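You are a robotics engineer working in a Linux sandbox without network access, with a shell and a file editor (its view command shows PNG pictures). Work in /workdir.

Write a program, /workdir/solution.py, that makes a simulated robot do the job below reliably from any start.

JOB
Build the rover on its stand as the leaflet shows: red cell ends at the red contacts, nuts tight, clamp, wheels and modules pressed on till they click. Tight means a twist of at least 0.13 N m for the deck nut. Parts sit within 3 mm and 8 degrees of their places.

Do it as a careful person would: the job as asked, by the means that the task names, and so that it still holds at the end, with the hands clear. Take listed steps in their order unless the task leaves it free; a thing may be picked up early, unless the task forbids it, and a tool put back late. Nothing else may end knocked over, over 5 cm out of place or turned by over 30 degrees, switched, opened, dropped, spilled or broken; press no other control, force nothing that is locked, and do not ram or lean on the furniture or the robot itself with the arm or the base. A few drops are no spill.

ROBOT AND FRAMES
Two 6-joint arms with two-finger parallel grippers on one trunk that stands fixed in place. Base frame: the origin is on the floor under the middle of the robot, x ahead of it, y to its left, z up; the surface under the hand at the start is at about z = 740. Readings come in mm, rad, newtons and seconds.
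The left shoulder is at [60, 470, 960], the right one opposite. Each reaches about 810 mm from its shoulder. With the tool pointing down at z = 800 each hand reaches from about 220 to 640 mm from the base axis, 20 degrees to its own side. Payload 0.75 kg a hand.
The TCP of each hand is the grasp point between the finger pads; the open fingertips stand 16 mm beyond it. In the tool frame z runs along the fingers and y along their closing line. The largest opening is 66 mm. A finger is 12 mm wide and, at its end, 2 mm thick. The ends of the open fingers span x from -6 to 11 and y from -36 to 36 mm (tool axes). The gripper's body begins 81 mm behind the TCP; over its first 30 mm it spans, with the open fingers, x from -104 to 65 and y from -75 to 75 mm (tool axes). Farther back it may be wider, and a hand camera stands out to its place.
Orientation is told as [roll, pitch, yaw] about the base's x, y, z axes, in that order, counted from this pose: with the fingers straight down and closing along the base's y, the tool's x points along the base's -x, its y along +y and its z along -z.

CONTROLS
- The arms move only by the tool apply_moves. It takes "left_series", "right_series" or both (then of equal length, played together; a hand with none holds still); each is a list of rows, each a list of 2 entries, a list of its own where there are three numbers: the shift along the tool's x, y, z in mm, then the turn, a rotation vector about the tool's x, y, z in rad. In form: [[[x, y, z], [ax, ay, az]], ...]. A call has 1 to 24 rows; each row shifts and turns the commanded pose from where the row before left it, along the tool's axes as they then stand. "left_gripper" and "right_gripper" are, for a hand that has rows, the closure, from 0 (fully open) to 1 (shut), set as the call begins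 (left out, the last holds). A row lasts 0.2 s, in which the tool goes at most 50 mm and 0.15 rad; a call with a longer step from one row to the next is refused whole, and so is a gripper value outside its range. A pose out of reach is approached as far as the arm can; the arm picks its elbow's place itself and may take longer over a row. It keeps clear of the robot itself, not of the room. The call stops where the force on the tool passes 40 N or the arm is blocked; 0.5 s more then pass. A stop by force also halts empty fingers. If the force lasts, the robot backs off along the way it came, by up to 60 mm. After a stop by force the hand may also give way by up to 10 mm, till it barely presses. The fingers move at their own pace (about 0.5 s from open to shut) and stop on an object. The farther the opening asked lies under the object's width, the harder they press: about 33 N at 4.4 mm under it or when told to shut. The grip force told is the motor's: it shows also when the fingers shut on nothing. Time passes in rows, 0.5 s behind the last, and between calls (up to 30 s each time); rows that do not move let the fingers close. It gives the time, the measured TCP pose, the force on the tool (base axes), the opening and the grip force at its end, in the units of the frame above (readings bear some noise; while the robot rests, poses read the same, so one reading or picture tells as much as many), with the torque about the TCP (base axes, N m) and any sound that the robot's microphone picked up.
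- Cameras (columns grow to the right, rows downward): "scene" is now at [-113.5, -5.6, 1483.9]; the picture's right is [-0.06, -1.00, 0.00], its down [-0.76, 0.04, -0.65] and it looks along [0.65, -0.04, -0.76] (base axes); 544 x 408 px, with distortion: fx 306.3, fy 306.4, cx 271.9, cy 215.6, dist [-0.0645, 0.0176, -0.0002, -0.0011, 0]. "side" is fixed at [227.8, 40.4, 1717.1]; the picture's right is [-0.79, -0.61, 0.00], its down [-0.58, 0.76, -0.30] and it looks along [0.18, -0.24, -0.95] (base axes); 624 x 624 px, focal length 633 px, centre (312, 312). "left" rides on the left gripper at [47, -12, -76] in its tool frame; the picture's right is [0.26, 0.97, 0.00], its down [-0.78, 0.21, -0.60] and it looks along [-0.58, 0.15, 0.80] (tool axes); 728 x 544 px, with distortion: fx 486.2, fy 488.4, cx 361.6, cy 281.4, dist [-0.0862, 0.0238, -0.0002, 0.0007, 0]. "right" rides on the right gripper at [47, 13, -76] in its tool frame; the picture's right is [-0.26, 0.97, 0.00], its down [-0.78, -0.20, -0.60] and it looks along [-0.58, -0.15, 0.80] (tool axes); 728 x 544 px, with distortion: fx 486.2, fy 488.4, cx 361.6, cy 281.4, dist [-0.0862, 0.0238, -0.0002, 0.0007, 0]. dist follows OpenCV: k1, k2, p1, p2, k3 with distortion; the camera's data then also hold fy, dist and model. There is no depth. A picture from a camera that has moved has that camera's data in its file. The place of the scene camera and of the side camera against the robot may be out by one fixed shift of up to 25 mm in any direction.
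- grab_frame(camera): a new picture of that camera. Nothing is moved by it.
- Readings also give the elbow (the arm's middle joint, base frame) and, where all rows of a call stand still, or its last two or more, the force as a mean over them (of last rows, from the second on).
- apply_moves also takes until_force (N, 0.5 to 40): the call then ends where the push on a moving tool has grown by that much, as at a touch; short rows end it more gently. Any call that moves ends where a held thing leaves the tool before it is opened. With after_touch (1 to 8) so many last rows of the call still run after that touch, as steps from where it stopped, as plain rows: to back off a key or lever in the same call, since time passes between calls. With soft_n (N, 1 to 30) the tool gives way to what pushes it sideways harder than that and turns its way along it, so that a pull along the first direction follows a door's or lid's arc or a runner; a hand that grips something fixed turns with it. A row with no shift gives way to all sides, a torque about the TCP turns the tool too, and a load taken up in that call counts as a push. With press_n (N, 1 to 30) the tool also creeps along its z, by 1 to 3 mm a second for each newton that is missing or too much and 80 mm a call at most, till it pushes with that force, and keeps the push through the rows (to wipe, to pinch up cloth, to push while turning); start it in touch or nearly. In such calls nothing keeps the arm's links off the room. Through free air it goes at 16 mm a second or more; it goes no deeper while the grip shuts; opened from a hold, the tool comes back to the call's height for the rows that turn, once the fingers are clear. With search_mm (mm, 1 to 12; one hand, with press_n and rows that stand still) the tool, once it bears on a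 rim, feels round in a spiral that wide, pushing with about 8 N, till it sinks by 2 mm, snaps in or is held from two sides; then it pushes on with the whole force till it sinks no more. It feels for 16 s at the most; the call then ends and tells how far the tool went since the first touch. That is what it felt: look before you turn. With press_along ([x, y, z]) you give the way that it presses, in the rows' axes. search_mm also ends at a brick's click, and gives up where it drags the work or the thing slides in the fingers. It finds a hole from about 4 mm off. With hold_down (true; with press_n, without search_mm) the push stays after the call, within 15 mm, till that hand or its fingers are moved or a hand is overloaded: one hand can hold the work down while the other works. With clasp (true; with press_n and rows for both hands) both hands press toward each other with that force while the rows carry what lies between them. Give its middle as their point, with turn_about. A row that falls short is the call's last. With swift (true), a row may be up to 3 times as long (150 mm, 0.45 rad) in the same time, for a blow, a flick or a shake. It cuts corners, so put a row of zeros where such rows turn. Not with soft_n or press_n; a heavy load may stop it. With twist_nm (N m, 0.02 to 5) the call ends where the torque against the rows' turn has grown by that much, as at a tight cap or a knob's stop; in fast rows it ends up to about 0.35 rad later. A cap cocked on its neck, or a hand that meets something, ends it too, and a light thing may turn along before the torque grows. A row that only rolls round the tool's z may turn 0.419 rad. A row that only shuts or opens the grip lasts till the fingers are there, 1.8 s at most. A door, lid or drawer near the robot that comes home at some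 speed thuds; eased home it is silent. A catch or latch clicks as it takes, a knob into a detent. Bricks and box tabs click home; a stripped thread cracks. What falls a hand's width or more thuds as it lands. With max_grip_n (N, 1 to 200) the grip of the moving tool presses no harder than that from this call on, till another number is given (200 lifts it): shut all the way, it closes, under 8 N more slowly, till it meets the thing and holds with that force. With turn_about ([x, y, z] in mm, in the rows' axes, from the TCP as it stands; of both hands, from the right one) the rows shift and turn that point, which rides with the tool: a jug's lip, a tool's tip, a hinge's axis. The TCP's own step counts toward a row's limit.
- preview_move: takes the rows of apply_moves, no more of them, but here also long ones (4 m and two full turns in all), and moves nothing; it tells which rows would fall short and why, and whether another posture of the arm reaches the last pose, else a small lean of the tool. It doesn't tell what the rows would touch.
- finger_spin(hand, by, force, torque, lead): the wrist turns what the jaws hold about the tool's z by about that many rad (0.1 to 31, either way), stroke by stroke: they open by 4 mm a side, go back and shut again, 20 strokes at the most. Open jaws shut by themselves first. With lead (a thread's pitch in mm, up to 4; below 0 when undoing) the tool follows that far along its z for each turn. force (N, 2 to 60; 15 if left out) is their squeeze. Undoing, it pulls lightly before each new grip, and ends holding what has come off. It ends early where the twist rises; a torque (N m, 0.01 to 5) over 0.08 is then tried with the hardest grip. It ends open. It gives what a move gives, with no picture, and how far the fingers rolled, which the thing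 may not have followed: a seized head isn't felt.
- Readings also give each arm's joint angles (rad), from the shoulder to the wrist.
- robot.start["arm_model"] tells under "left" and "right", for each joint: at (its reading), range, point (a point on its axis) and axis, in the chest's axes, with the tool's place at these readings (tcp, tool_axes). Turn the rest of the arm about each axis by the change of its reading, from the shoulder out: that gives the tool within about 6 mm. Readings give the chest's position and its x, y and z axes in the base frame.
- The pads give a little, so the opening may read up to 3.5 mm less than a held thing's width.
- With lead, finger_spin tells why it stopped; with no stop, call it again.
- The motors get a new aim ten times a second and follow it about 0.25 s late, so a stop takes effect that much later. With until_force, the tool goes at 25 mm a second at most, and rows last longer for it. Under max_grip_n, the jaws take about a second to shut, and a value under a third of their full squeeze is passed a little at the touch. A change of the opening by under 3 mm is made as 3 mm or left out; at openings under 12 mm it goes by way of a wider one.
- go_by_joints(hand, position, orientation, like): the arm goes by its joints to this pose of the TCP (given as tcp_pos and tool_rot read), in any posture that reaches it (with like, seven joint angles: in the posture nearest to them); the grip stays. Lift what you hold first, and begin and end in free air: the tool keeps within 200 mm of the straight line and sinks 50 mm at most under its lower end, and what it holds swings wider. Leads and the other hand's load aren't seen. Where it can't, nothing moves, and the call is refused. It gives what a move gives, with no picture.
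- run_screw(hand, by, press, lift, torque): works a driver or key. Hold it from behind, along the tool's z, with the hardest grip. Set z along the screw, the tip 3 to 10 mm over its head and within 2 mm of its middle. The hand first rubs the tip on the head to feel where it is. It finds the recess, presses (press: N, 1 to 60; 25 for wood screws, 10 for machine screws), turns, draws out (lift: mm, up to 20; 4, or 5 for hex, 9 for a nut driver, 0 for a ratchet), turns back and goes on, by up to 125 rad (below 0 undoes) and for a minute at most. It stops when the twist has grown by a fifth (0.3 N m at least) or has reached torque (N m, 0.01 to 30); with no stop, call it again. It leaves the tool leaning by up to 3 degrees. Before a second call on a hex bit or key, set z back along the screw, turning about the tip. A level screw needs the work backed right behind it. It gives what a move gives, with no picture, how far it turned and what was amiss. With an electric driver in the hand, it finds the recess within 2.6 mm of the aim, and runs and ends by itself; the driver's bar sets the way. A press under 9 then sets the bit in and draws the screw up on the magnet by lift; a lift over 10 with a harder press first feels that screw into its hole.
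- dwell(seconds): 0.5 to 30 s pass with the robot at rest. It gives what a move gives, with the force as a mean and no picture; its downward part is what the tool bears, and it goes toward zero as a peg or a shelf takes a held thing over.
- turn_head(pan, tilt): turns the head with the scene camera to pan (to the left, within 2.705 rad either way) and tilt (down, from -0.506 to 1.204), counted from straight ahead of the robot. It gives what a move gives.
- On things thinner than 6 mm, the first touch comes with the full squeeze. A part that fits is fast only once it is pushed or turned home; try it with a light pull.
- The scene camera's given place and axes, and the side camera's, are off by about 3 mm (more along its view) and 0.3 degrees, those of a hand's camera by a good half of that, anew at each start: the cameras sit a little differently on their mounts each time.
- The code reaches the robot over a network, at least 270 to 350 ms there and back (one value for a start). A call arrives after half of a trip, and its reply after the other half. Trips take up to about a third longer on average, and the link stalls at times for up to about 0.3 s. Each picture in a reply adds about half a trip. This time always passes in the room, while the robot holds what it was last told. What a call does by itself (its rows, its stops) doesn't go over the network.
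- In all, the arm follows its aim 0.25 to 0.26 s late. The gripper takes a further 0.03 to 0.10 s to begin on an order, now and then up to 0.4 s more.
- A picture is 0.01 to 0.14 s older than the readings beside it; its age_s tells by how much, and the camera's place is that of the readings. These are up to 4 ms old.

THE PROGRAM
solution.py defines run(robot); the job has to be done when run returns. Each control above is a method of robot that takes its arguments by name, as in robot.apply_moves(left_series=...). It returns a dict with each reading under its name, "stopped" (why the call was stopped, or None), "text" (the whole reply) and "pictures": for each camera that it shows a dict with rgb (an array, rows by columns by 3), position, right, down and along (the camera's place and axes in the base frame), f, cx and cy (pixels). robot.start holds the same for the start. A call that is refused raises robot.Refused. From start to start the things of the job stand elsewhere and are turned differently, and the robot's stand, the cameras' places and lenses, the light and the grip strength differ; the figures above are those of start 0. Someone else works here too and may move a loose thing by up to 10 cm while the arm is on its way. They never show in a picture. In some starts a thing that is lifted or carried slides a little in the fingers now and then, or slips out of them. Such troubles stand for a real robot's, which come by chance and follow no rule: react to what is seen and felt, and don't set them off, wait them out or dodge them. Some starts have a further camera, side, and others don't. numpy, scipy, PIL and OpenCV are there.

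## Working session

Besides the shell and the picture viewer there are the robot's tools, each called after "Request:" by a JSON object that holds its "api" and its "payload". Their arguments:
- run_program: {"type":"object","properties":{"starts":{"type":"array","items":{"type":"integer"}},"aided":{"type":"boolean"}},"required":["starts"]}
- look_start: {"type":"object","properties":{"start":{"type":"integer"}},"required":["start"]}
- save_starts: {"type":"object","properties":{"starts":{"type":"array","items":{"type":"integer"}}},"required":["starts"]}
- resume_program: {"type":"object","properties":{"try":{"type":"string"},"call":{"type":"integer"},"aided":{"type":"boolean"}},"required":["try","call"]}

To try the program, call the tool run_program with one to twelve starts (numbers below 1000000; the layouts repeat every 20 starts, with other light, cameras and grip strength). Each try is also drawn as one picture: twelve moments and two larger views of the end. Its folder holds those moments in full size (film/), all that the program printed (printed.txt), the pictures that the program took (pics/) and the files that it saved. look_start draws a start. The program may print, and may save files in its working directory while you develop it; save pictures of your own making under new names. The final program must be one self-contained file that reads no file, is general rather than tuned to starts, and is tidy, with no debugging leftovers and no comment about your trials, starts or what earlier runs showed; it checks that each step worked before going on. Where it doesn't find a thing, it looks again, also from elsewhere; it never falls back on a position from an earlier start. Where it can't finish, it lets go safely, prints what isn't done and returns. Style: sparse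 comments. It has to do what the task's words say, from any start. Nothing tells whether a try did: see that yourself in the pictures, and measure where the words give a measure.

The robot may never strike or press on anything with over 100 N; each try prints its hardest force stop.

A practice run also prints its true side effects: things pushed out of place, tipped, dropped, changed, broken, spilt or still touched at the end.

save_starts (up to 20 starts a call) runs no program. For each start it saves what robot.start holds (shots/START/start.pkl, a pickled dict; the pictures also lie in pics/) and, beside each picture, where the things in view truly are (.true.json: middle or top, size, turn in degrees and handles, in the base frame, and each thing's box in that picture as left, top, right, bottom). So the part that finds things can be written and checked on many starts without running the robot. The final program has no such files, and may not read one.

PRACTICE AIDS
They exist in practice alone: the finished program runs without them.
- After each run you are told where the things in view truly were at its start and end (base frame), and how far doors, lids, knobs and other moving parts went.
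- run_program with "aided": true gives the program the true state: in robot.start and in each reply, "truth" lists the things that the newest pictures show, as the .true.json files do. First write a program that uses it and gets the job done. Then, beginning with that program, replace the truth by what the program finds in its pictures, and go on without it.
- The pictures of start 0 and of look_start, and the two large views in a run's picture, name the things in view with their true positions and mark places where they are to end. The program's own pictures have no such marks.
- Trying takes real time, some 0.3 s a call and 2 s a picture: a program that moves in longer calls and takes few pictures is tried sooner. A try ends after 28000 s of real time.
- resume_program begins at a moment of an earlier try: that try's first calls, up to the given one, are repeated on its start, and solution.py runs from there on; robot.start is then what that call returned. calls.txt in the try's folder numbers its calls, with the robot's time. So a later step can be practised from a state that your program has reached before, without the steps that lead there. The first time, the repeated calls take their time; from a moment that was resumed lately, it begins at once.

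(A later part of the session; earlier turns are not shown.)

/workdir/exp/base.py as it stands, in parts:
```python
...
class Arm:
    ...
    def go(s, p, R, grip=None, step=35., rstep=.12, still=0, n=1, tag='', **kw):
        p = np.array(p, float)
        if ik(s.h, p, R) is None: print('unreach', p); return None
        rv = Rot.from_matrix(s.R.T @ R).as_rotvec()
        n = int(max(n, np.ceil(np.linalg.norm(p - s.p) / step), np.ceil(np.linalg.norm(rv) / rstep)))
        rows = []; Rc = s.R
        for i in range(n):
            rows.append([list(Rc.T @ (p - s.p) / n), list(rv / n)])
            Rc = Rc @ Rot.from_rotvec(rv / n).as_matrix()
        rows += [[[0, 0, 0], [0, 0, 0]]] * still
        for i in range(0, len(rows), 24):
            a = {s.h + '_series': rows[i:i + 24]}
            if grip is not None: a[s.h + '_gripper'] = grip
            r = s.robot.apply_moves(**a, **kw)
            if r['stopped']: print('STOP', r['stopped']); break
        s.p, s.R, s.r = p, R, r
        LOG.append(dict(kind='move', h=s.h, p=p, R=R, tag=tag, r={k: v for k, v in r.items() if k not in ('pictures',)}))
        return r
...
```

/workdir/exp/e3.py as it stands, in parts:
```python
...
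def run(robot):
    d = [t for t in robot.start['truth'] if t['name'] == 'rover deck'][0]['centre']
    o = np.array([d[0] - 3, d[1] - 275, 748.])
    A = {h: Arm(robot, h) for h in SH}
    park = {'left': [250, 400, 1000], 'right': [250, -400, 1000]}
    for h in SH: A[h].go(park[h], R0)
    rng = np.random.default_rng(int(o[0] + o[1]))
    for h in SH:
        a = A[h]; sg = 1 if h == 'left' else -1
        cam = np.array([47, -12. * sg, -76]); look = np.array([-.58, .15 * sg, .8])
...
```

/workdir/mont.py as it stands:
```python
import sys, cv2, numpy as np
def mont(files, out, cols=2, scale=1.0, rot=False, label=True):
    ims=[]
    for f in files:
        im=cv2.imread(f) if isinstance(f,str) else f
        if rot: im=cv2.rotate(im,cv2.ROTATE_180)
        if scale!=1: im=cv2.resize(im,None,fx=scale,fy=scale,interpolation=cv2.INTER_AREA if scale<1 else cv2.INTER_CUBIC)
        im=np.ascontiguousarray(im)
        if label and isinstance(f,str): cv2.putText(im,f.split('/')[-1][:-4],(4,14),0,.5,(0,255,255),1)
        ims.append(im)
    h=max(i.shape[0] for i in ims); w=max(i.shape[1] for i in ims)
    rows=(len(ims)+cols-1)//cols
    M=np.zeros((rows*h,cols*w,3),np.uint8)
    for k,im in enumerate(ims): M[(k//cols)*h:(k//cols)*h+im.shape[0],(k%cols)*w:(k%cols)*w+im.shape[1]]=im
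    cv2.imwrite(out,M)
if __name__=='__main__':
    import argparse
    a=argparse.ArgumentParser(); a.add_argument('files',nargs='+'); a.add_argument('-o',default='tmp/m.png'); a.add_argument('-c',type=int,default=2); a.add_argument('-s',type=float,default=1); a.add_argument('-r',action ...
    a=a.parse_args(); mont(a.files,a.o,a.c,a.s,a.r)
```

View /workdir/tmp/m.png

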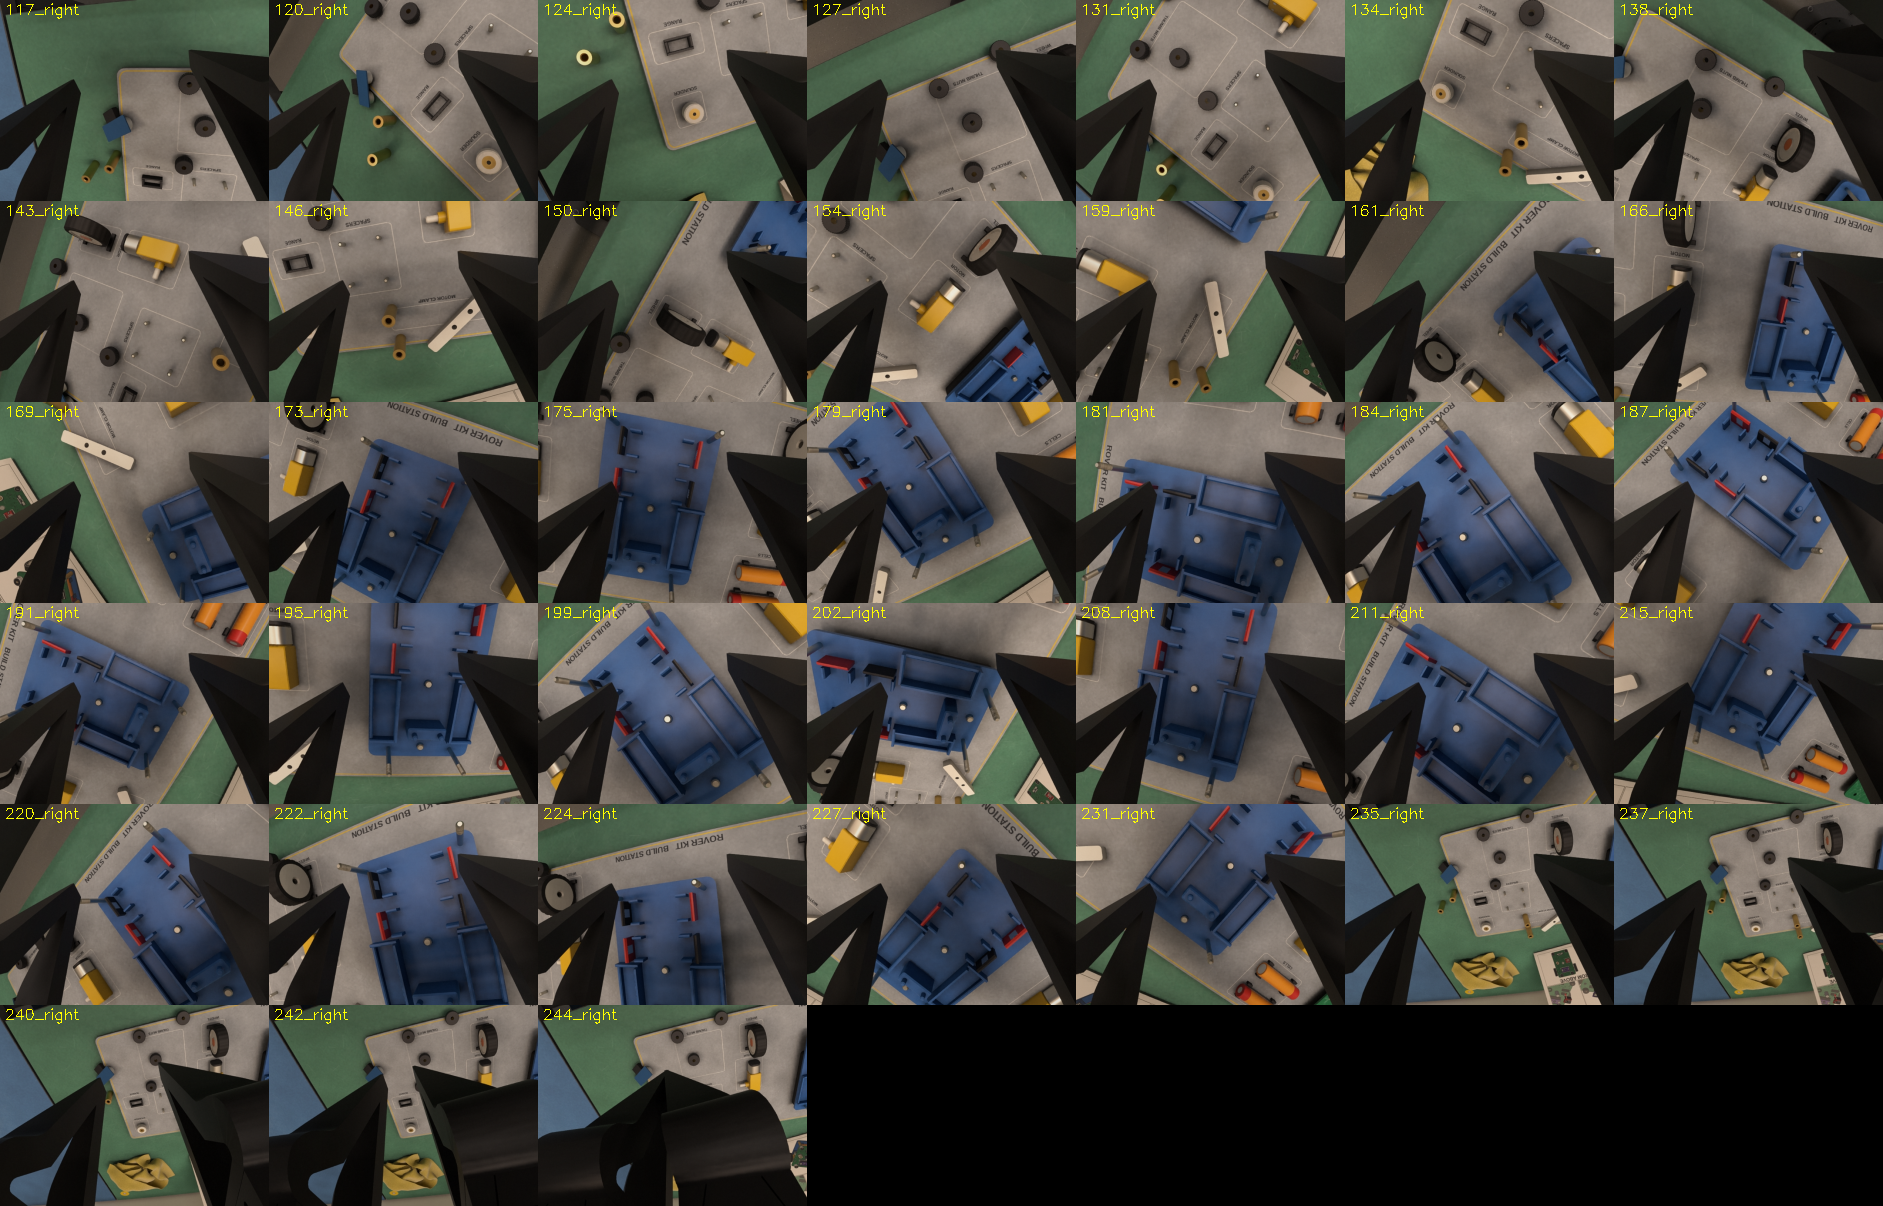

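```bash
cd /workdir
cat > tmp/o1.py <<'EOF'
import pickle,json,cv2,numpy as np
sys_=[]
S=2.0
X,Y=np.meshgrid(np.arange(240,-240,-1/S),np.arange(460,-460,-1/S),indexing='ij')
ims=[]
for s in range(20):
    st=pickle.load(open(f'shots/{s}/start.pkl','rb')); c=st['pictures']['side']
    T=json.load(open(f'shots/{s}/pics/000_side.true.json'))['things']
    d=[t for t in T if t['name']=='rover deck'][0]
    o=np.array([d['centre'][0]-3,d['centre'][1]-275,748.])
    R=np.array([c['right'],c['down'],c['along']])
    def pr(P,sh):
        v=(P-c['position']-sh)@R.T
        return v[...,:2]/v[...,2:]*c['f']+[c['cx']-.5,c['cy']-.5]
    from scipy.optimize import least_squares
    sm=[t for t in T if t['name'] in('deck nut','deck spacer','rover cell','motor clamp')]
    sh=least_squares(lambda sh:(pr(np.array([t['centre'] for t in sm]),sh)-[[(t['box'][0]+t['box'][2])/2,(t['box'][1]+t['box'][3])/2] for t in sm]).ravel(),np.zeros(3)).x
    uv=pr(np.stack([X,Y,0*X],-1)+o,sh).astype('f')
    im=cv2.remap(c['rgb'],uv[...,0],uv[...,1],cv2.INTER_CUBIC).astype('f')
    im*=150/np.median(im[300:700,300:1500].reshape(-1,3),0)
    ims.append(np.clip(im,0,255).astype('u1'))
ref=np.median(ims,0).astype('u1')
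for it in range(2):
  out=[]
  for im in ims:
    W=np.eye(2,3,dtype='f')
    f=lambda a:(a[...,1].astype('f')-a[...,0])
    m=((im.max(2)>70)*1).astype('u1'); m[:130]=0
    try: _,W=cv2.findTransformECC(f(ref),f(im),W,cv2.MOTION_AFFINE,(3,40,1e-5),m,5)
    except Exception as e: print('x')
    out.append(cv2.warpAffine(im,W,im.shape[1::-1],flags=cv2.INTER_LINEAR|cv2.WARP_INVERSE_MAP))
  ref=np.median(out,0).astype('u1')
im=np.ascontiguousarray(ref[...,::-1])
for x in range(-200,201,50): cv2.putText(im,str(x),(0,int((240-x)*S)),0,.5,(0,255,255)); cv2.line(im,(0,int((240-x)*S)),(30,int((240-x)*S)),(0,255,255))
for y in range(-450,451,50): cv2.putText(im,str(y),(int((460-y)*S),14),0,.5,(0,255,255)); cv2.line(im,(int((460-y)*S),0),(int((460-y)*S),30),(0,255,255))
cv2.imwrite('tmp/m.png',im)
EOF
python3 tmp/o1.py
```

```text
Traceback (most recent call last):
  File "/workdir/tmp/o1.py", line 17, in <module>
    sh=least_squares(lambda sh:(pr(np.array([t['centre'] for t in sm]),sh)-[[(t['box'][0]+t['box'][2])/2,(t['box'][1]+t['box'][3])/2] for t in sm]).ravel(),np.zeros(3)).x
       ~~~~~~~~~~~~~^^^^^^^^^^^^^^^^^^^^^^^^^^^^^^^^^^^^^^^^^^^^^^^^^^^^^^^^^^^^^^^^^^^^^^^^^^^^^^^^^^^^^^^^^^^^^^^^^^^^^^^^^^^^^^^^^^^^^^^^^^^^^^^^^^^^^^^^^^^^^^^^^^^^
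  File "/workdir/tmp/o1.py", line 17, in <lambda>
    sh=least_squares(lambda sh:(pr(np.array([t['centre'] for t in sm]),sh)-[[(t['box'][0]+t['box'][2])/2,(t['box'][1]+t['box'][3])/2] for t in sm]).ravel(),np.zeros(3)).x
                                                                              ~^^^^^^^
KeyError: 'box'
```

View /workdir/tmp/m.png

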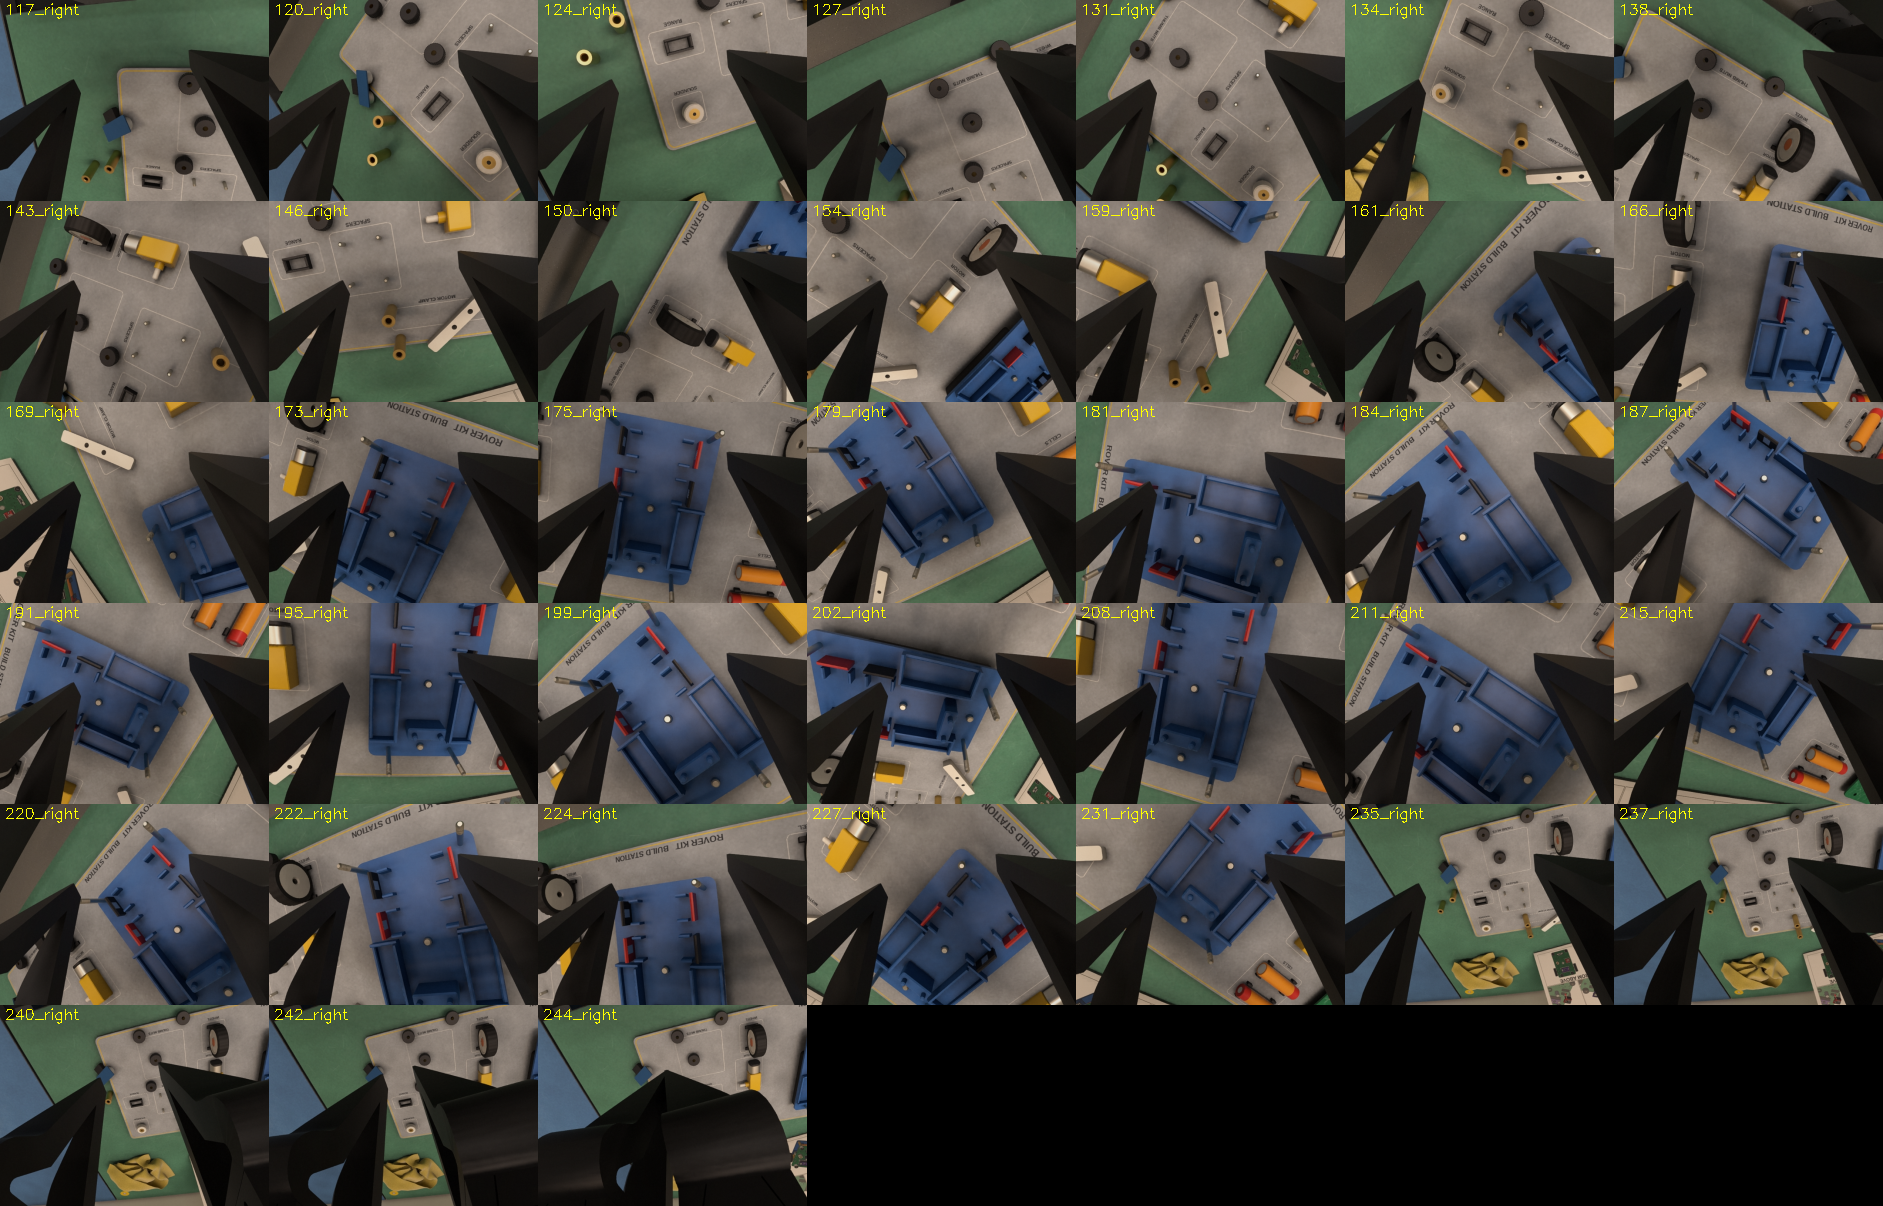

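```bash
cd /workdir; sed -i "s/'rover cell','motor clamp')\]/'rover cell','motor clamp') and 'box' in t]/" tmp/o1.py; python3 tmp/o1.py && echo ok
```

```text
ok
```

View /workdir/tmp/m.png

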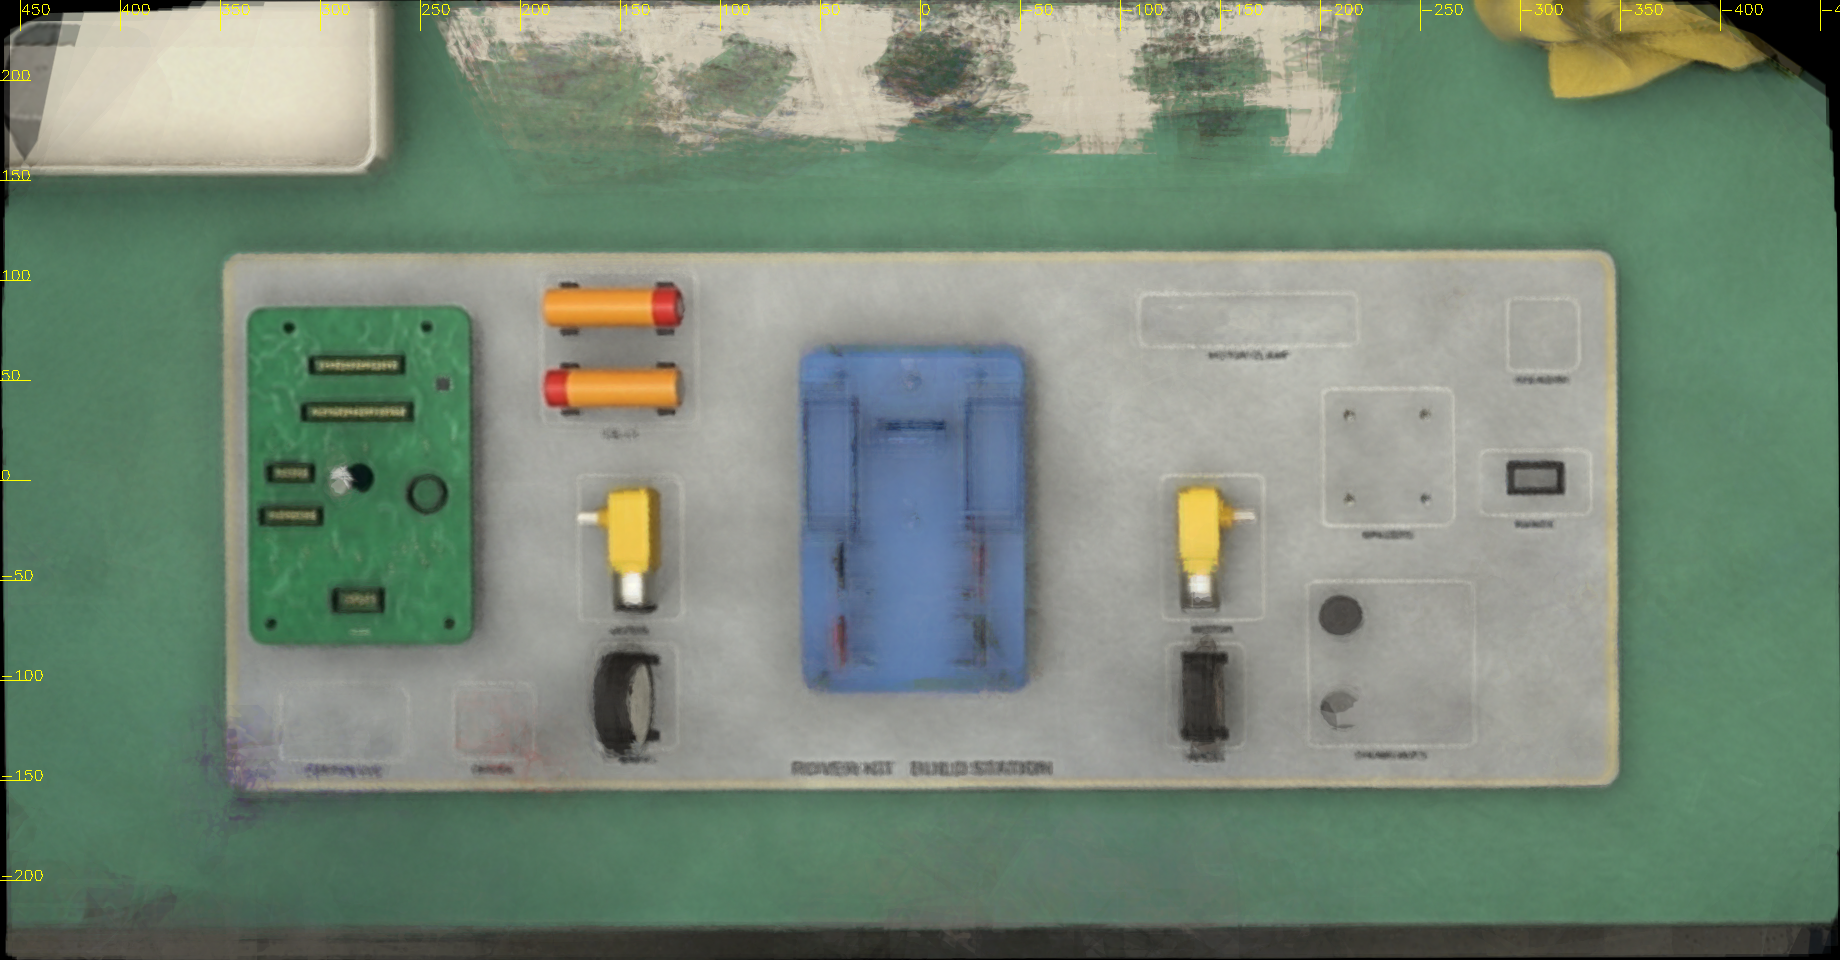

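```bash
cd /workdir; mkdir -p src
cat > src/a_geom.py <<'EOF'
"""Builds the rover kit on its stand.

The station and the parts are described by boxes and cylinders. Their edges are fitted to the hand
cameras' pictures, which gives the true pose of the hand and of every part in the station's frame.
Lengths are in mm, angles in rad.
"""
import itertools
from functools import lru_cache

import cv2
import numpy as np
from scipy.spatial.transform import Rotation

cv2.setNumThreads(1)
PI = np.pi
EX, EY, EZ = np.eye(3)
DOWN = np.diag([-1., 1., -1.])


class Trouble(Exception):
    """A step did not work out."""


# ---------------------------------------------------------------- geometry

def rx(a):
    c, s = np.cos(a), np.sin(a)
    return np.array([[1, 0, 0], [0, c, -s], [0, s, c]])


def ry(a):
    c, s = np.cos(a), np.sin(a)
    return np.array([[c, 0, s], [0, 1, 0], [-s, 0, c]])


def rz(a):
    c, s = np.cos(a), np.sin(a)
    return np.array([[c, -s, 0], [s, c, 0], [0, 0, 1]])


def pose(p=(0, 0, 0), R=None):
    T = np.eye(4)
    T[:3, 3] = p
    if R is not None:
        T[:3, :3] = R
    return T


def inv(T):
    return pose(-T[:3, :3].T @ T[:3, 3], T[:3, :3].T)


def apply(T, P):
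    return np.asarray(P, float) @ T[:3, :3].T + T[:3, 3]


def shifted(T, d):
    return pose(T[:3, 3] + d, T[:3, :3])


def norm(v):
    return np.linalg.norm(v, axis=-1)


def unit(v):
    return v / np.maximum(norm(v), 1e-9)[..., None]


def wrap(a, period=2 * PI):
    return (a + period / 2) % period - period / 2


def rotation(v):
    return cv2.Rodrigues(np.asarray(v, float))[0]


def rotvec(R):
    return Rotation.from_matrix(R).as_rotvec()


def step(d):
    """Pose of a small motion [shift, rotation vector]."""
    return pose(d[:3], rotation(d[3:]))


def change(A, B):
    """The motion, in A's axes, that takes A to B."""
    D = inv(A) @ B
    return np.r_[D[:3, 3], rotvec(D[:3, :3])]


def blend(A, B, f):
    return A @ step(change(A, B) * f)


def adjoint(T):
    """Carries a small motion from T's own axes to those that T is given in."""
    R = T[:3, :3]
    return np.block([[R, np.cross(T[:3, 3], R.T).T], [np.zeros((3, 3)), R]])


def spread(shift, turn):
    return np.diag(np.r_[np.ones(3) * shift, np.ones(3) * turn] ** 2)


def heading(v):
    return np.arctan2(v[1], v[0])


def angle(a, b):
    return np.arccos(np.clip(unit(np.asarray(a, float)) @ unit(np.asarray(b, float)), -1, 1))


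def swing(a, b):
    """The least rotation that takes direction a to direction b."""
    axis = np.cross(a, b)
    if norm(axis) < 1e-6:
        axis = np.cross(a, EX if abs(a[0]) < .9 else EY)
    return rotation(unit(axis) * angle(a, b))


EOF
cat > src/b_shape.py <<'EOF'
# ---------------------------------------------------------------- shapes

BOX, ROD, LINE = range(3)
AXES = {'x': ry(PI / 2), 'y': rx(-PI / 2), 'z': np.eye(3)}


def box(x, y, z, colour, turn=0.):
    lo, hi = np.sort([x, y, z], axis=1).T
    return [(BOX, (lo + hi) / 2, rz(turn), (hi - lo) / 2, colour)]


def rod(at, span, radius, colour, axis='z'):
    """A cylinder along an axis; `at` holds its two other coordinates."""
    centre = np.insert(np.array(at, float), 'xyz'.index(axis), np.mean(span))
    return [(ROD, centre, AXES[axis], np.array([radius, radius, abs(span[1] - span[0]) / 2]), colour)]


def plate(x, y, z, r, colour):
    inner_x, inner_y = (x[0] + r, x[1] - r), (y[0] + r, y[1] - r)
    corners = [rod(at, z, r, colour)[0] for at in itertools.product(inner_x, inner_y)]
    return box(inner_x, y, z, colour) + box(x, inner_y, z, colour) + corners


def line(a, b, z, colour):
    a, b = np.array([*a, z], float), np.array([*b, z], float)
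    return [(LINE, (a + b) / 2, rz(heading(b - a)), np.array([norm(b - a) / 2, 0, 0]), colour)]


def outline(x, y, colour, corner=6):
    return sum([line((u, y[0] + corner), (u, y[1] - corner), 0, colour) for u in x]
               + [line((x[0] + corner, v), (x[1] - corner, v), 0, colour) for v in y], [])


class Shape:
    """A union of solids, with points sampled along all their edges."""
    PITCH = 1.2

    def __init__(self, solids):
        self.kind, self.centre, self.axes, self.half, self.colour = (np.array(c) for c in zip(*solids))
        rows = [np.c_[np.full(len(e), i), np.arange(len(e)), e]
                for i in range(len(solids)) for e in self._edges(self.kind[i], self.half[i])]
        rows = np.vstack(rows)
        self.owner, self.rank = rows[:, 0].astype(int), rows[:, 1].astype(int)
        axes = self.axes[self.owner]
        self.points = self.centre[self.owner] + np.einsum('nij,nj->ni', axes, rows[:, 2:5])
        self.along, self.face_a, self.face_b = (np.einsum('nij,nj->ni', axes, rows[:, k:k + 3]) for k in (5, 8, 11))

    def _run(self, half):
        n = int((2 * half - .8) / self.PITCH)
        return (np.arange(n) - (n - 1) / 2) * self.PITCH

    def _edges(self, kind, h):
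        def pack(*columns):
            return np.hstack(np.broadcast_arrays(*columns))
        eye = np.eye(3)
        if kind == LINE:
            yield pack(np.outer(self._run(h[0]), EX), EX, EZ, EZ)
        elif kind == BOX:
            for k, a, b in itertools.product(range(3), (-1, 1), (-1, 1)):
                u, v = a * eye[k - 1], b * eye[k - 2]
                if h[k] > 1.1:
                    yield pack(np.outer(self._run(h[k]), eye[k]) + (u + v) * h, eye[k], u, v)
        else:
            t = np.linspace(0, 2 * PI, max(12, int(2 * PI * h[0] / self.PITCH)), endpoint=False)
            out = np.c_[np.cos(t), np.sin(t), 0 * t]
            for end in (-1, 1) if h[2] > .1 else (1,):
                yield pack(out * h[0] + end * h[2] * EZ, np.cross(EZ, out), out, end * EZ)

    def edges(self, eye):
        """Points, tangents, owners and ranks of the edges that face an eye."""
        to_eye = eye - self.points
        keep = ((to_eye * self.face_a).sum(1) > 0) | ((to_eye * self.face_b).sum(1) > 0)
        found = [(self.points[keep], self.along[keep], self.owner[keep], self.rank[keep])]
        for i in np.flatnonzero((self.kind == ROD) & (self.half[:, 2] > 1.1)):
            e, r = (eye - self.centre[i]) @ self.axes[i], self.half[i, 0]
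            if norm(e[:2]) > 1.5 * r:
                run = self._run(self.half[i, 2])
                for side in (-1, 1):
                    t = heading(e) + side * np.arccos(r / norm(e[:2]))
                    P = (np.outer(run, EZ) + [r * np.cos(t), r * np.sin(t), 0]) @ self.axes[i].T + self.centre[i]
                    found.append((P, np.tile(self.axes[i][:, 2], (len(P), 1)), np.full(len(P), i), np.arange(len(P))))
        return [np.concatenate(c) for c in zip(*found)]


class Scene:
    """Placed shapes, for casting rays and measuring clearances."""

    def __init__(self, bodies):
        columns = []
        for n, (shape, T) in enumerate(bodies):
            k = shape.kind != LINE
            columns.append((shape.kind[k], apply(T, shape.centre[k]), T[:3, :3] @ shape.axes[k], shape.half[k],
                            shape.colour[k], np.full(k.sum(), n), np.flatnonzero(k)))
        self.kind, self.centre, self.axes, self.half, self.colour, self.body, self.index = (
            np.concatenate(c) for c in zip(*columns))
        self.radius = norm(self.half)

    def cast(self, eye, rays):
        """Range, solid (-1: none) and surface normal of the first hit of unit rays."""
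        to = self.centre - eye
        ray, solid = np.nonzero(rays @ to.T > np.where(norm(to) > self.radius, np.sqrt(
            np.maximum((to ** 2).sum(1) - self.radius ** 2, 0)), -1e9))
        o = np.einsum('nji,nj->ni', self.axes, -to)[solid]
        d = np.einsum('nji,nj->ni', self.axes[solid], rays[ray])
        d[np.abs(d) < 1e-9] = 1e-9
        h, round_ = self.half[solid], self.kind[solid] == ROD
        near, far = -o / d - h / np.abs(d), -o / d + h / np.abs(d)
        a, b = d[:, 0] ** 2 + d[:, 1] ** 2, o[:, 0] * d[:, 0] + o[:, 1] * d[:, 1]
        root = b * b - a * (o[:, 0] ** 2 + o[:, 1] ** 2 - h[:, 0] ** 2)
        root = np.sign(root) * np.sqrt(np.abs(root))
        near[round_, :2], far[round_, :2] = ((-b - root) / a)[round_, None], ((-b + root) / a)[round_, None]
        t = near.max(1)
        hits = np.flatnonzero((t < far.min(1)) & (t > 0))
        hits = hits[np.argsort(-t[hits])]
        first = np.full(len(rays), -1)
        first[ray[hits]] = hits
        met = first >= 0
        k = first[met]
        face = near[k].argmax(1)
        n = -np.eye(3)[face] * np.sign(d[k])
        wall = round_[k] & (face < 2)
        n[wall] = unit((o[k] + d[k] * t[k, None]) * [1, 1, 0])[wall]
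        reach, which, normal = np.full(len(rays), 1e4), np.full(len(rays), -1), np.tile(EZ, (len(rays), 1))
        reach[met], which[met], normal[met] = t[k], solid[k], np.einsum('nij,nj->ni', self.axes[solid[k]], n)
        return reach, which, normal

    def distance(self, P, limit=30.):
        """Distance of each point from the nearest solid (negative inside), up to a limit."""
        gap = (P ** 2).sum(1)[:, None] - 2 * P @ self.centre.T + (self.centre ** 2).sum(1)
        point, solid = np.nonzero(gap < (self.radius + limit) ** 2)
        q = np.einsum('nji,nj->ni', self.axes[solid], P[point] - self.centre[solid])
        round_ = self.kind[solid] == ROD
        q[round_, 0] = norm(q[round_, :2])
        q = np.abs(q) - self.half[solid]
        q[round_, 1] = -1e3
        out = np.full(len(P), float(limit))
        np.minimum.at(out, point, norm(np.maximum(q, 0)) + np.minimum(q.max(1), 0))
        return out


EOF
cat > src/c_vision.py <<'EOF'
# ---------------------------------------------------------------- pictures

TONES = np.array([[1 / 3, 1 / 3, 1 / 3], [1., -1, 0], [0, -1, 1.]])


def tones(rgb):
    """Log brightness and two log colour ratios."""
    return np.log(np.maximum(rgb, 0) + 14) @ TONES.T.astype(np.float32)


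def sample(image, uv):
    flat = uv.reshape(-1, 2).astype(np.float32)
    rows = np.resize(flat, (len(flat) // 512 + 1, 512, 2))
    out = cv2.remap(image, rows, None, cv2.INTER_LINEAR, borderMode=cv2.BORDER_REPLICATE)
    return out.reshape(-1, *image.shape[2:])[:len(flat)].reshape(*uv.shape[:-1], *image.shape[2:])


class View:
    """A picture; T is its camera's pose in the frame that things are looked for in."""

    def __init__(self, picture):
        self.rgb = cv2.GaussianBlur(picture['rgb'].astype(np.float32), (0, 0), .7)
        self.focal = np.array([picture['f'], picture.get('fy', picture['f'])])
        self.middle = np.array([picture['cx'], picture['cy']])
        self.dist = np.array(picture.get('dist', np.zeros(5)), float)
        axes = np.array([picture['right'], picture['down'], picture['along']]).T
        self.T = pose(picture['position'], Rotation.from_matrix(axes).as_matrix())
        self.free = np.zeros(self.rgb.shape[:2], np.uint8)
        self.free[3:-3, 3:-3] = 1

    def pixel(self, X):
        """Pixels of points given in the camera's axes."""
        z = np.maximum(X[..., 2], 1.)
        x, y = X[..., 0] / z, X[..., 1] / z
        k1, k2, p1, p2, k3 = self.dist
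        r = np.minimum(x * x + y * y, 1.5)
        k = 1 + r * (k1 + r * (k2 + r * k3))
        return np.stack([x * k + 2 * p1 * x * y + p2 * (r + 2 * x * x),
                         y * k + 2 * p2 * x * y + p1 * (r + 2 * y * y)], -1) * self.focal + self.middle

    def project(self, P):
        return self.pixel(apply(inv(self.T), P))

    def rays(self, uv):
        K = np.array([[self.focal[0], 0, self.middle[0]], [0, self.focal[1], self.middle[1]], [0, 0, 1]])
        xy = cv2.undistortPoints(np.asarray(uv, float).reshape(-1, 1, 2), K, self.dist)[:, 0]
        return unit(np.c_[xy, np.ones(len(xy))]) @ self.T[:3, :3].T

    def on_level(self, uv, z):
        d = self.rays(uv)
        return self.T[:3, 3] + d * ((z - self.T[2, 3]) / d[:, 2:])

    def shows(self, uv):
        u, v = np.moveaxis(np.clip(uv, 0, np.array(self.free.shape[::-1]) - 1).round().astype(int), -1, 0)
        return self.free[v, u] > 0


def shaded(scene, which, normal):
    return scene.colour[which] * (.64 + .36 * np.clip(normal[:, 2:], -.3, 1))


class Edges:
    """The visible edge points of one placed shape, each with the like edges that lie near it in a picture."""
    KEPT = 4

    def __init__(self, view, shape, T, others, reach, most=900, pitch=4.):
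        eye = view.T[:3, 3]
        P, along, owner, rank = shape.edges(apply(inv(T), eye))
        to_camera = inv(view.T) @ T
        X = apply(to_camera, P)
        stride = np.maximum(1, np.round(pitch * X[:, 2] / view.focal[0] / shape.PITCH))
        keep = np.flatnonzero((X[:, 2] > 20) & (rank % stride == 0) & view.shows(view.pixel(X)))
        keep = keep[np.linspace(0, len(keep) - 1, min(len(keep), int(2.5 * most))).astype(int)]
        P, along, owner, X = P[keep], along[keep], owner[keep], X[keep]
        sight = apply(T, P) - eye
        far = norm(sight)
        side = np.cross(unit(sight), along @ T[:3, :3].T)
        good = norm(side) > .3
        side = unit(side) * (far / view.focal[0])[:, None]
        scene = Scene([(shape, T)] + list(others))
        (r0, w0, n0), (r1, w1, n1) = (scene.cast(eye, unit(sight + s * .35 * side)) for s in (-1, 1))
        thin = shape.kind[owner] == LINE
        own = [(w >= 0) & (scene.body[w] == 0) & (scene.index[w] == owner) for w in (w0, w1)]
        good &= (np.minimum(r0, r1) > far - 1.5) & (own[0] | own[1] | thin)
        (r0, w0, n0), (r1, w1, n1) = (scene.cast(eye, unit(sight + s * .9 * side)) for s in (-1, 1))
        c0, c1 = tones(shaded(scene, w0, n0)), tones(shaded(scene, w1, n1))
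        expect = np.where(thin[:, None], tones(shape.colour[owner]) - c0, c1 - c0)
        good &= (norm(expect) > .1) & (np.minimum(r0, r1) > far - 6)
        keep = np.flatnonzero(good)
        keep = keep[np.linspace(0, len(keep) - 1, min(len(keep), most)).astype(int)]
        self.points, self.owner, X, thin, self.expect = P[keep], owner[keep], X[keep], thin[keep], expect[keep]
        self.uv = view.pixel(X)
        slope = np.stack([view.pixel(X + .01 * axis) - self.uv for axis in to_camera[:3, :3].T], -1) / .01
        tangent = unit(np.einsum('nij,nj->ni', slope, along[keep]))
        self.normal = np.c_[-tangent[:, 1], tangent[:, 0]]
        self.normal *= np.sign(np.einsum('ni,nij,nj->n', self.normal, slope, side[keep] @ T[:3, :3]))[:, None]
        pull = np.einsum('ni,nij->nj', self.normal, slope)
        self.J = np.c_[pull, np.cross(self.points, pull)]
        self._search(view, tangent, thin, reach)

    def _search(self, view, tangent, thin, reach):
        s = np.arange(-reach - 4, reach + 5)
        across = self.uv[:, None] + s[:, None] * self.normal[:, None]
        rgb = sum(sample(view.rgb, across + k * tangent[:, None]) for k in (-1.5, 0, 1.5)) / 3
        tone = tones(rgb)

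        def filtered(v):
            rise = v[:, 4:-2] - v[:, 2:-4] + .5 * (v[:, 5:-1] - v[:, 1:-5])
            return np.where(thin[:, None, None], 2 * v[:, 3:-3] - v[:, 6:] - v[:, :-6], rise)
        seen, plain = filtered(tone), filtered(rgb)
        size = norm(self.expect)[:, None]
        match = (seen * self.expect[:, None]).sum(2) / size
        mid = match[:, 1:-1]
        alike = np.maximum(mid, 0) / (norm(seen[:, 1:-1]) + 1e-6)
        merit = alike ** 2 * mid ** 2 / (mid ** 2 + (.04 + .15 * np.minimum(size, 1)) ** 2)
        merit *= (mid >= match[:, :-2]) & (mid > match[:, 2:]) & view.shows(across[:, 4:-4])
        best = np.argsort(-merit, 1)[:, :self.KEPT]
        self.merit = np.take_along_axis(merit, best, 1)
        rows = np.arange(len(best))[:, None]
        a, b, c = ((plain[rows, best + k] * plain[rows, best + 1]).sum(2) for k in range(3))
        self.offset = best - reach + np.clip((a - c) / np.minimum(2 * (a - 2 * b + c), -1e-6), -.9, .9)


class Fit:
    """Pose of a shape that agrees best with the pictures, starting from T with covariance cov (its own axes)."""
    NOISE = 1.6

    def __init__(self, shape, T, cov, views, others=(), tries=1200, most=900):
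        self.T, start = T, T
        stiff = np.linalg.inv(cov)
        self.info, self.count, self.score, self.share = np.zeros((6, 6)), 0, 0., 0.
        for first in (True, False, False):
            sets = [Edges(v, shape, self.T, others, 5, most) for v in views]
            J = np.vstack([e.J for e in sets])
            if len(J) < 8:
                return
            reach = int(np.clip(2.5 * np.sqrt(np.percentile(((J @ cov) * J).sum(1), 70)), 5, 36))
            if first and reach > 5:
                sets = [Edges(v, shape, self.T, others, reach, most) for v in views]
            offset, merit = np.vstack([e.offset for e in sets]), np.vstack([e.merit for e in sets])
            before = change(start, self.T)
            seeds = self._seeds(J, offset, merit, cov, reach, tries) if first else [np.zeros(6)]
            results = [self._settle(J, offset, merit, stiff, before, d, first) for d in seeds]
            self.score, d, weight = max(results, key=lambda r: r[0])
            self.T = self.T @ step(d)
            self.info, self.count, self.share = J.T @ (J * weight[:, None]) / self.NOISE ** 2, len(J), weight.mean()
            self.edges, self.weight = sets, weight
            if not first and np.percentile(np.abs(J @ d), 90) < 1:
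                break

    @staticmethod
    def _seeds(J, offset, merit, cov, reach, tries):
        few = np.linspace(0, len(J) - 1, min(len(J), 300)).astype(int)
        grid = np.arange(-reach - 1, reach + 2)
        table = (merit[few, :, None] * np.exp(-.5 * ((grid - offset[few, :, None]) / (1 + reach / 10)) ** 2)).max(1)
        table[:, [0, -1]] = 0
        z = np.random.default_rng(0).normal(size=(tries, 6)) * np.linspace(0, 1.3, tries)[:, None] ** .3
        d = z @ np.linalg.cholesky(cov).T
        moved = J[few] @ d.T
        score = np.take_along_axis(table, np.clip(moved.round().astype(int) + reach + 1, 0, len(grid) - 1), 1).sum(0)
        seeds = [np.zeros(6)]
        for _ in range(7):
            k = score.argmax()
            seeds.append(d[k])
            score[np.abs(moved - moved[:, k:k + 1]).mean(0) < 1 + reach / 12] = -1
        return seeds

    def _settle(self, J, offset, merit, stiff, before, d, wide):
        for width in (3.5, 2.8, 2.2, 1.7, 1.3, 1., 1.) if wide else (1.5, 1.2, 1., .9, .9):
            miss = offset - (J @ d)[:, None]
            like = merit / (1 + (miss / width) ** 2 / 2) ** 2
            pick = like.argmax(1)[:, None]
            weight, aim = np.take_along_axis(like, pick, 1)[:, 0], np.take_along_axis(offset, pick, 1)[:, 0]
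            w = weight / (self.NOISE * width) ** 2
            d = np.linalg.solve(J.T @ (J * w[:, None]) + stiff, J.T @ (w * aim) - stiff @ before)
        return weight.sum() - (d + before) @ stiff @ (d + before) * .5, d, weight


EOF
cat > build.py <<'EOF'
import glob,sys
def source(extra=()):
    return ''.join(open(f).read() for f in sorted(glob.glob('/workdir/src/*.py'))+list(extra))
if __name__=='__main__':
    open('/workdir/solution.py','w').write(source(sys.argv[1:]).rstrip()+'\n')
EOF
cat > lib.py <<'EOF'
import os
os.environ['OPENBLAS_NUM_THREADS']='1'
import glob,pickle,time,json,sys
for _f in sorted(glob.glob('/workdir/src/*.py')): exec(compile(open(_f).read(),_f,'exec'))
from mont import mont
np.set_printoptions(precision=2,suppress=True,linewidth=200)
def draw(view,bodies,others=(),scale=1,img=None,crop=None,cols=((0,255,255),(255,0,255),(0,255,0),(255,255,0)),gain=1):
    im=np.clip((view.rgb if img is None else img)[...,::-1]*gain,0,255).astype('u1')
    im=cv2.resize(im,None,fx=scale,fy=scale,interpolation=cv2.INTER_CUBIC)
    for i,(s,T) in enumerate(bodies):
        e=Edges(view,s,T,[b for j,b in enumerate(bodies) if j!=i]+list(others),3,most=5000,pitch=5./scale)
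        for u in (e.uv+.5)*scale-.5: cv2.circle(im,(int(u[0]*16),int(u[1]*16)),9,cols[i%len(cols)],-1,cv2.LINE_AA,4)
    if crop is not None:
        c=(view.project(crop[0])*scale).astype(int); r=crop[1]
        im=cv2.getRectSubPix(im,(2*r,2*r),(float(c[0]),float(c[1])))
    return im
EOF
cat > tmp/g.py <<'EOF'
from lib import *
L=[l for l in pickle.load(open('runs/005_start3/log.pkl','rb')) if l['kind']=='pic' and l['tag']=='grip']
ims=[]
for l in L:
    r=l['r'];h=l['h']
    T=pose(r[h+'_tcp_pos'],Rotation.from_euler('xyz',r[h+'_tool_rot']).as_matrix()@DOWN)
    v=View(l['pic']); C=inv(T)@v.T
    print(h,r[h+'_gripper_width'],C[:3,3],rotvec(C[:3,:3])*100)
    if h=='right':
        im=(255*(l['pic']['rgb'][...,::-1]/255.)**.5).astype('u1').copy()
        w=r[h+'_gripper_width']/2
        for s in (-1,1):
            for x in (-6,0,6):
              for z in (16,0):
                u=v.project(apply(T,[x,s*w,z])); cv2.circle(im,(int(u[0]),int(u[1])),2,(0,0,255),-1)
        ims.append(im)
mont([ims[0],ims[1],ims[2],ims[3]],'tmp/m.png',2)
EOF
PYTHONPATH=. python3 tmp/g.py
```

```text
Traceback (most recent call last):
  File "/workdir/tmp/g.py", line 1, in <module>
    from lib import *
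  File "/workdir/lib.py", line 4, in <module>
    for _f in sorted(glob.glob('/workdir/src/*.py')): exec(compile(open(_f).read(),_f,'exec'))
                                                      ~~~~^^^^^^^^^^^^^^^^^^^^^^^^^^^^^^^^^^^^
  File "/workdir/src/a_geom.py", line 10, in <module>
    import cv2
ModuleNotFoundError: No module named 'cv2'
```

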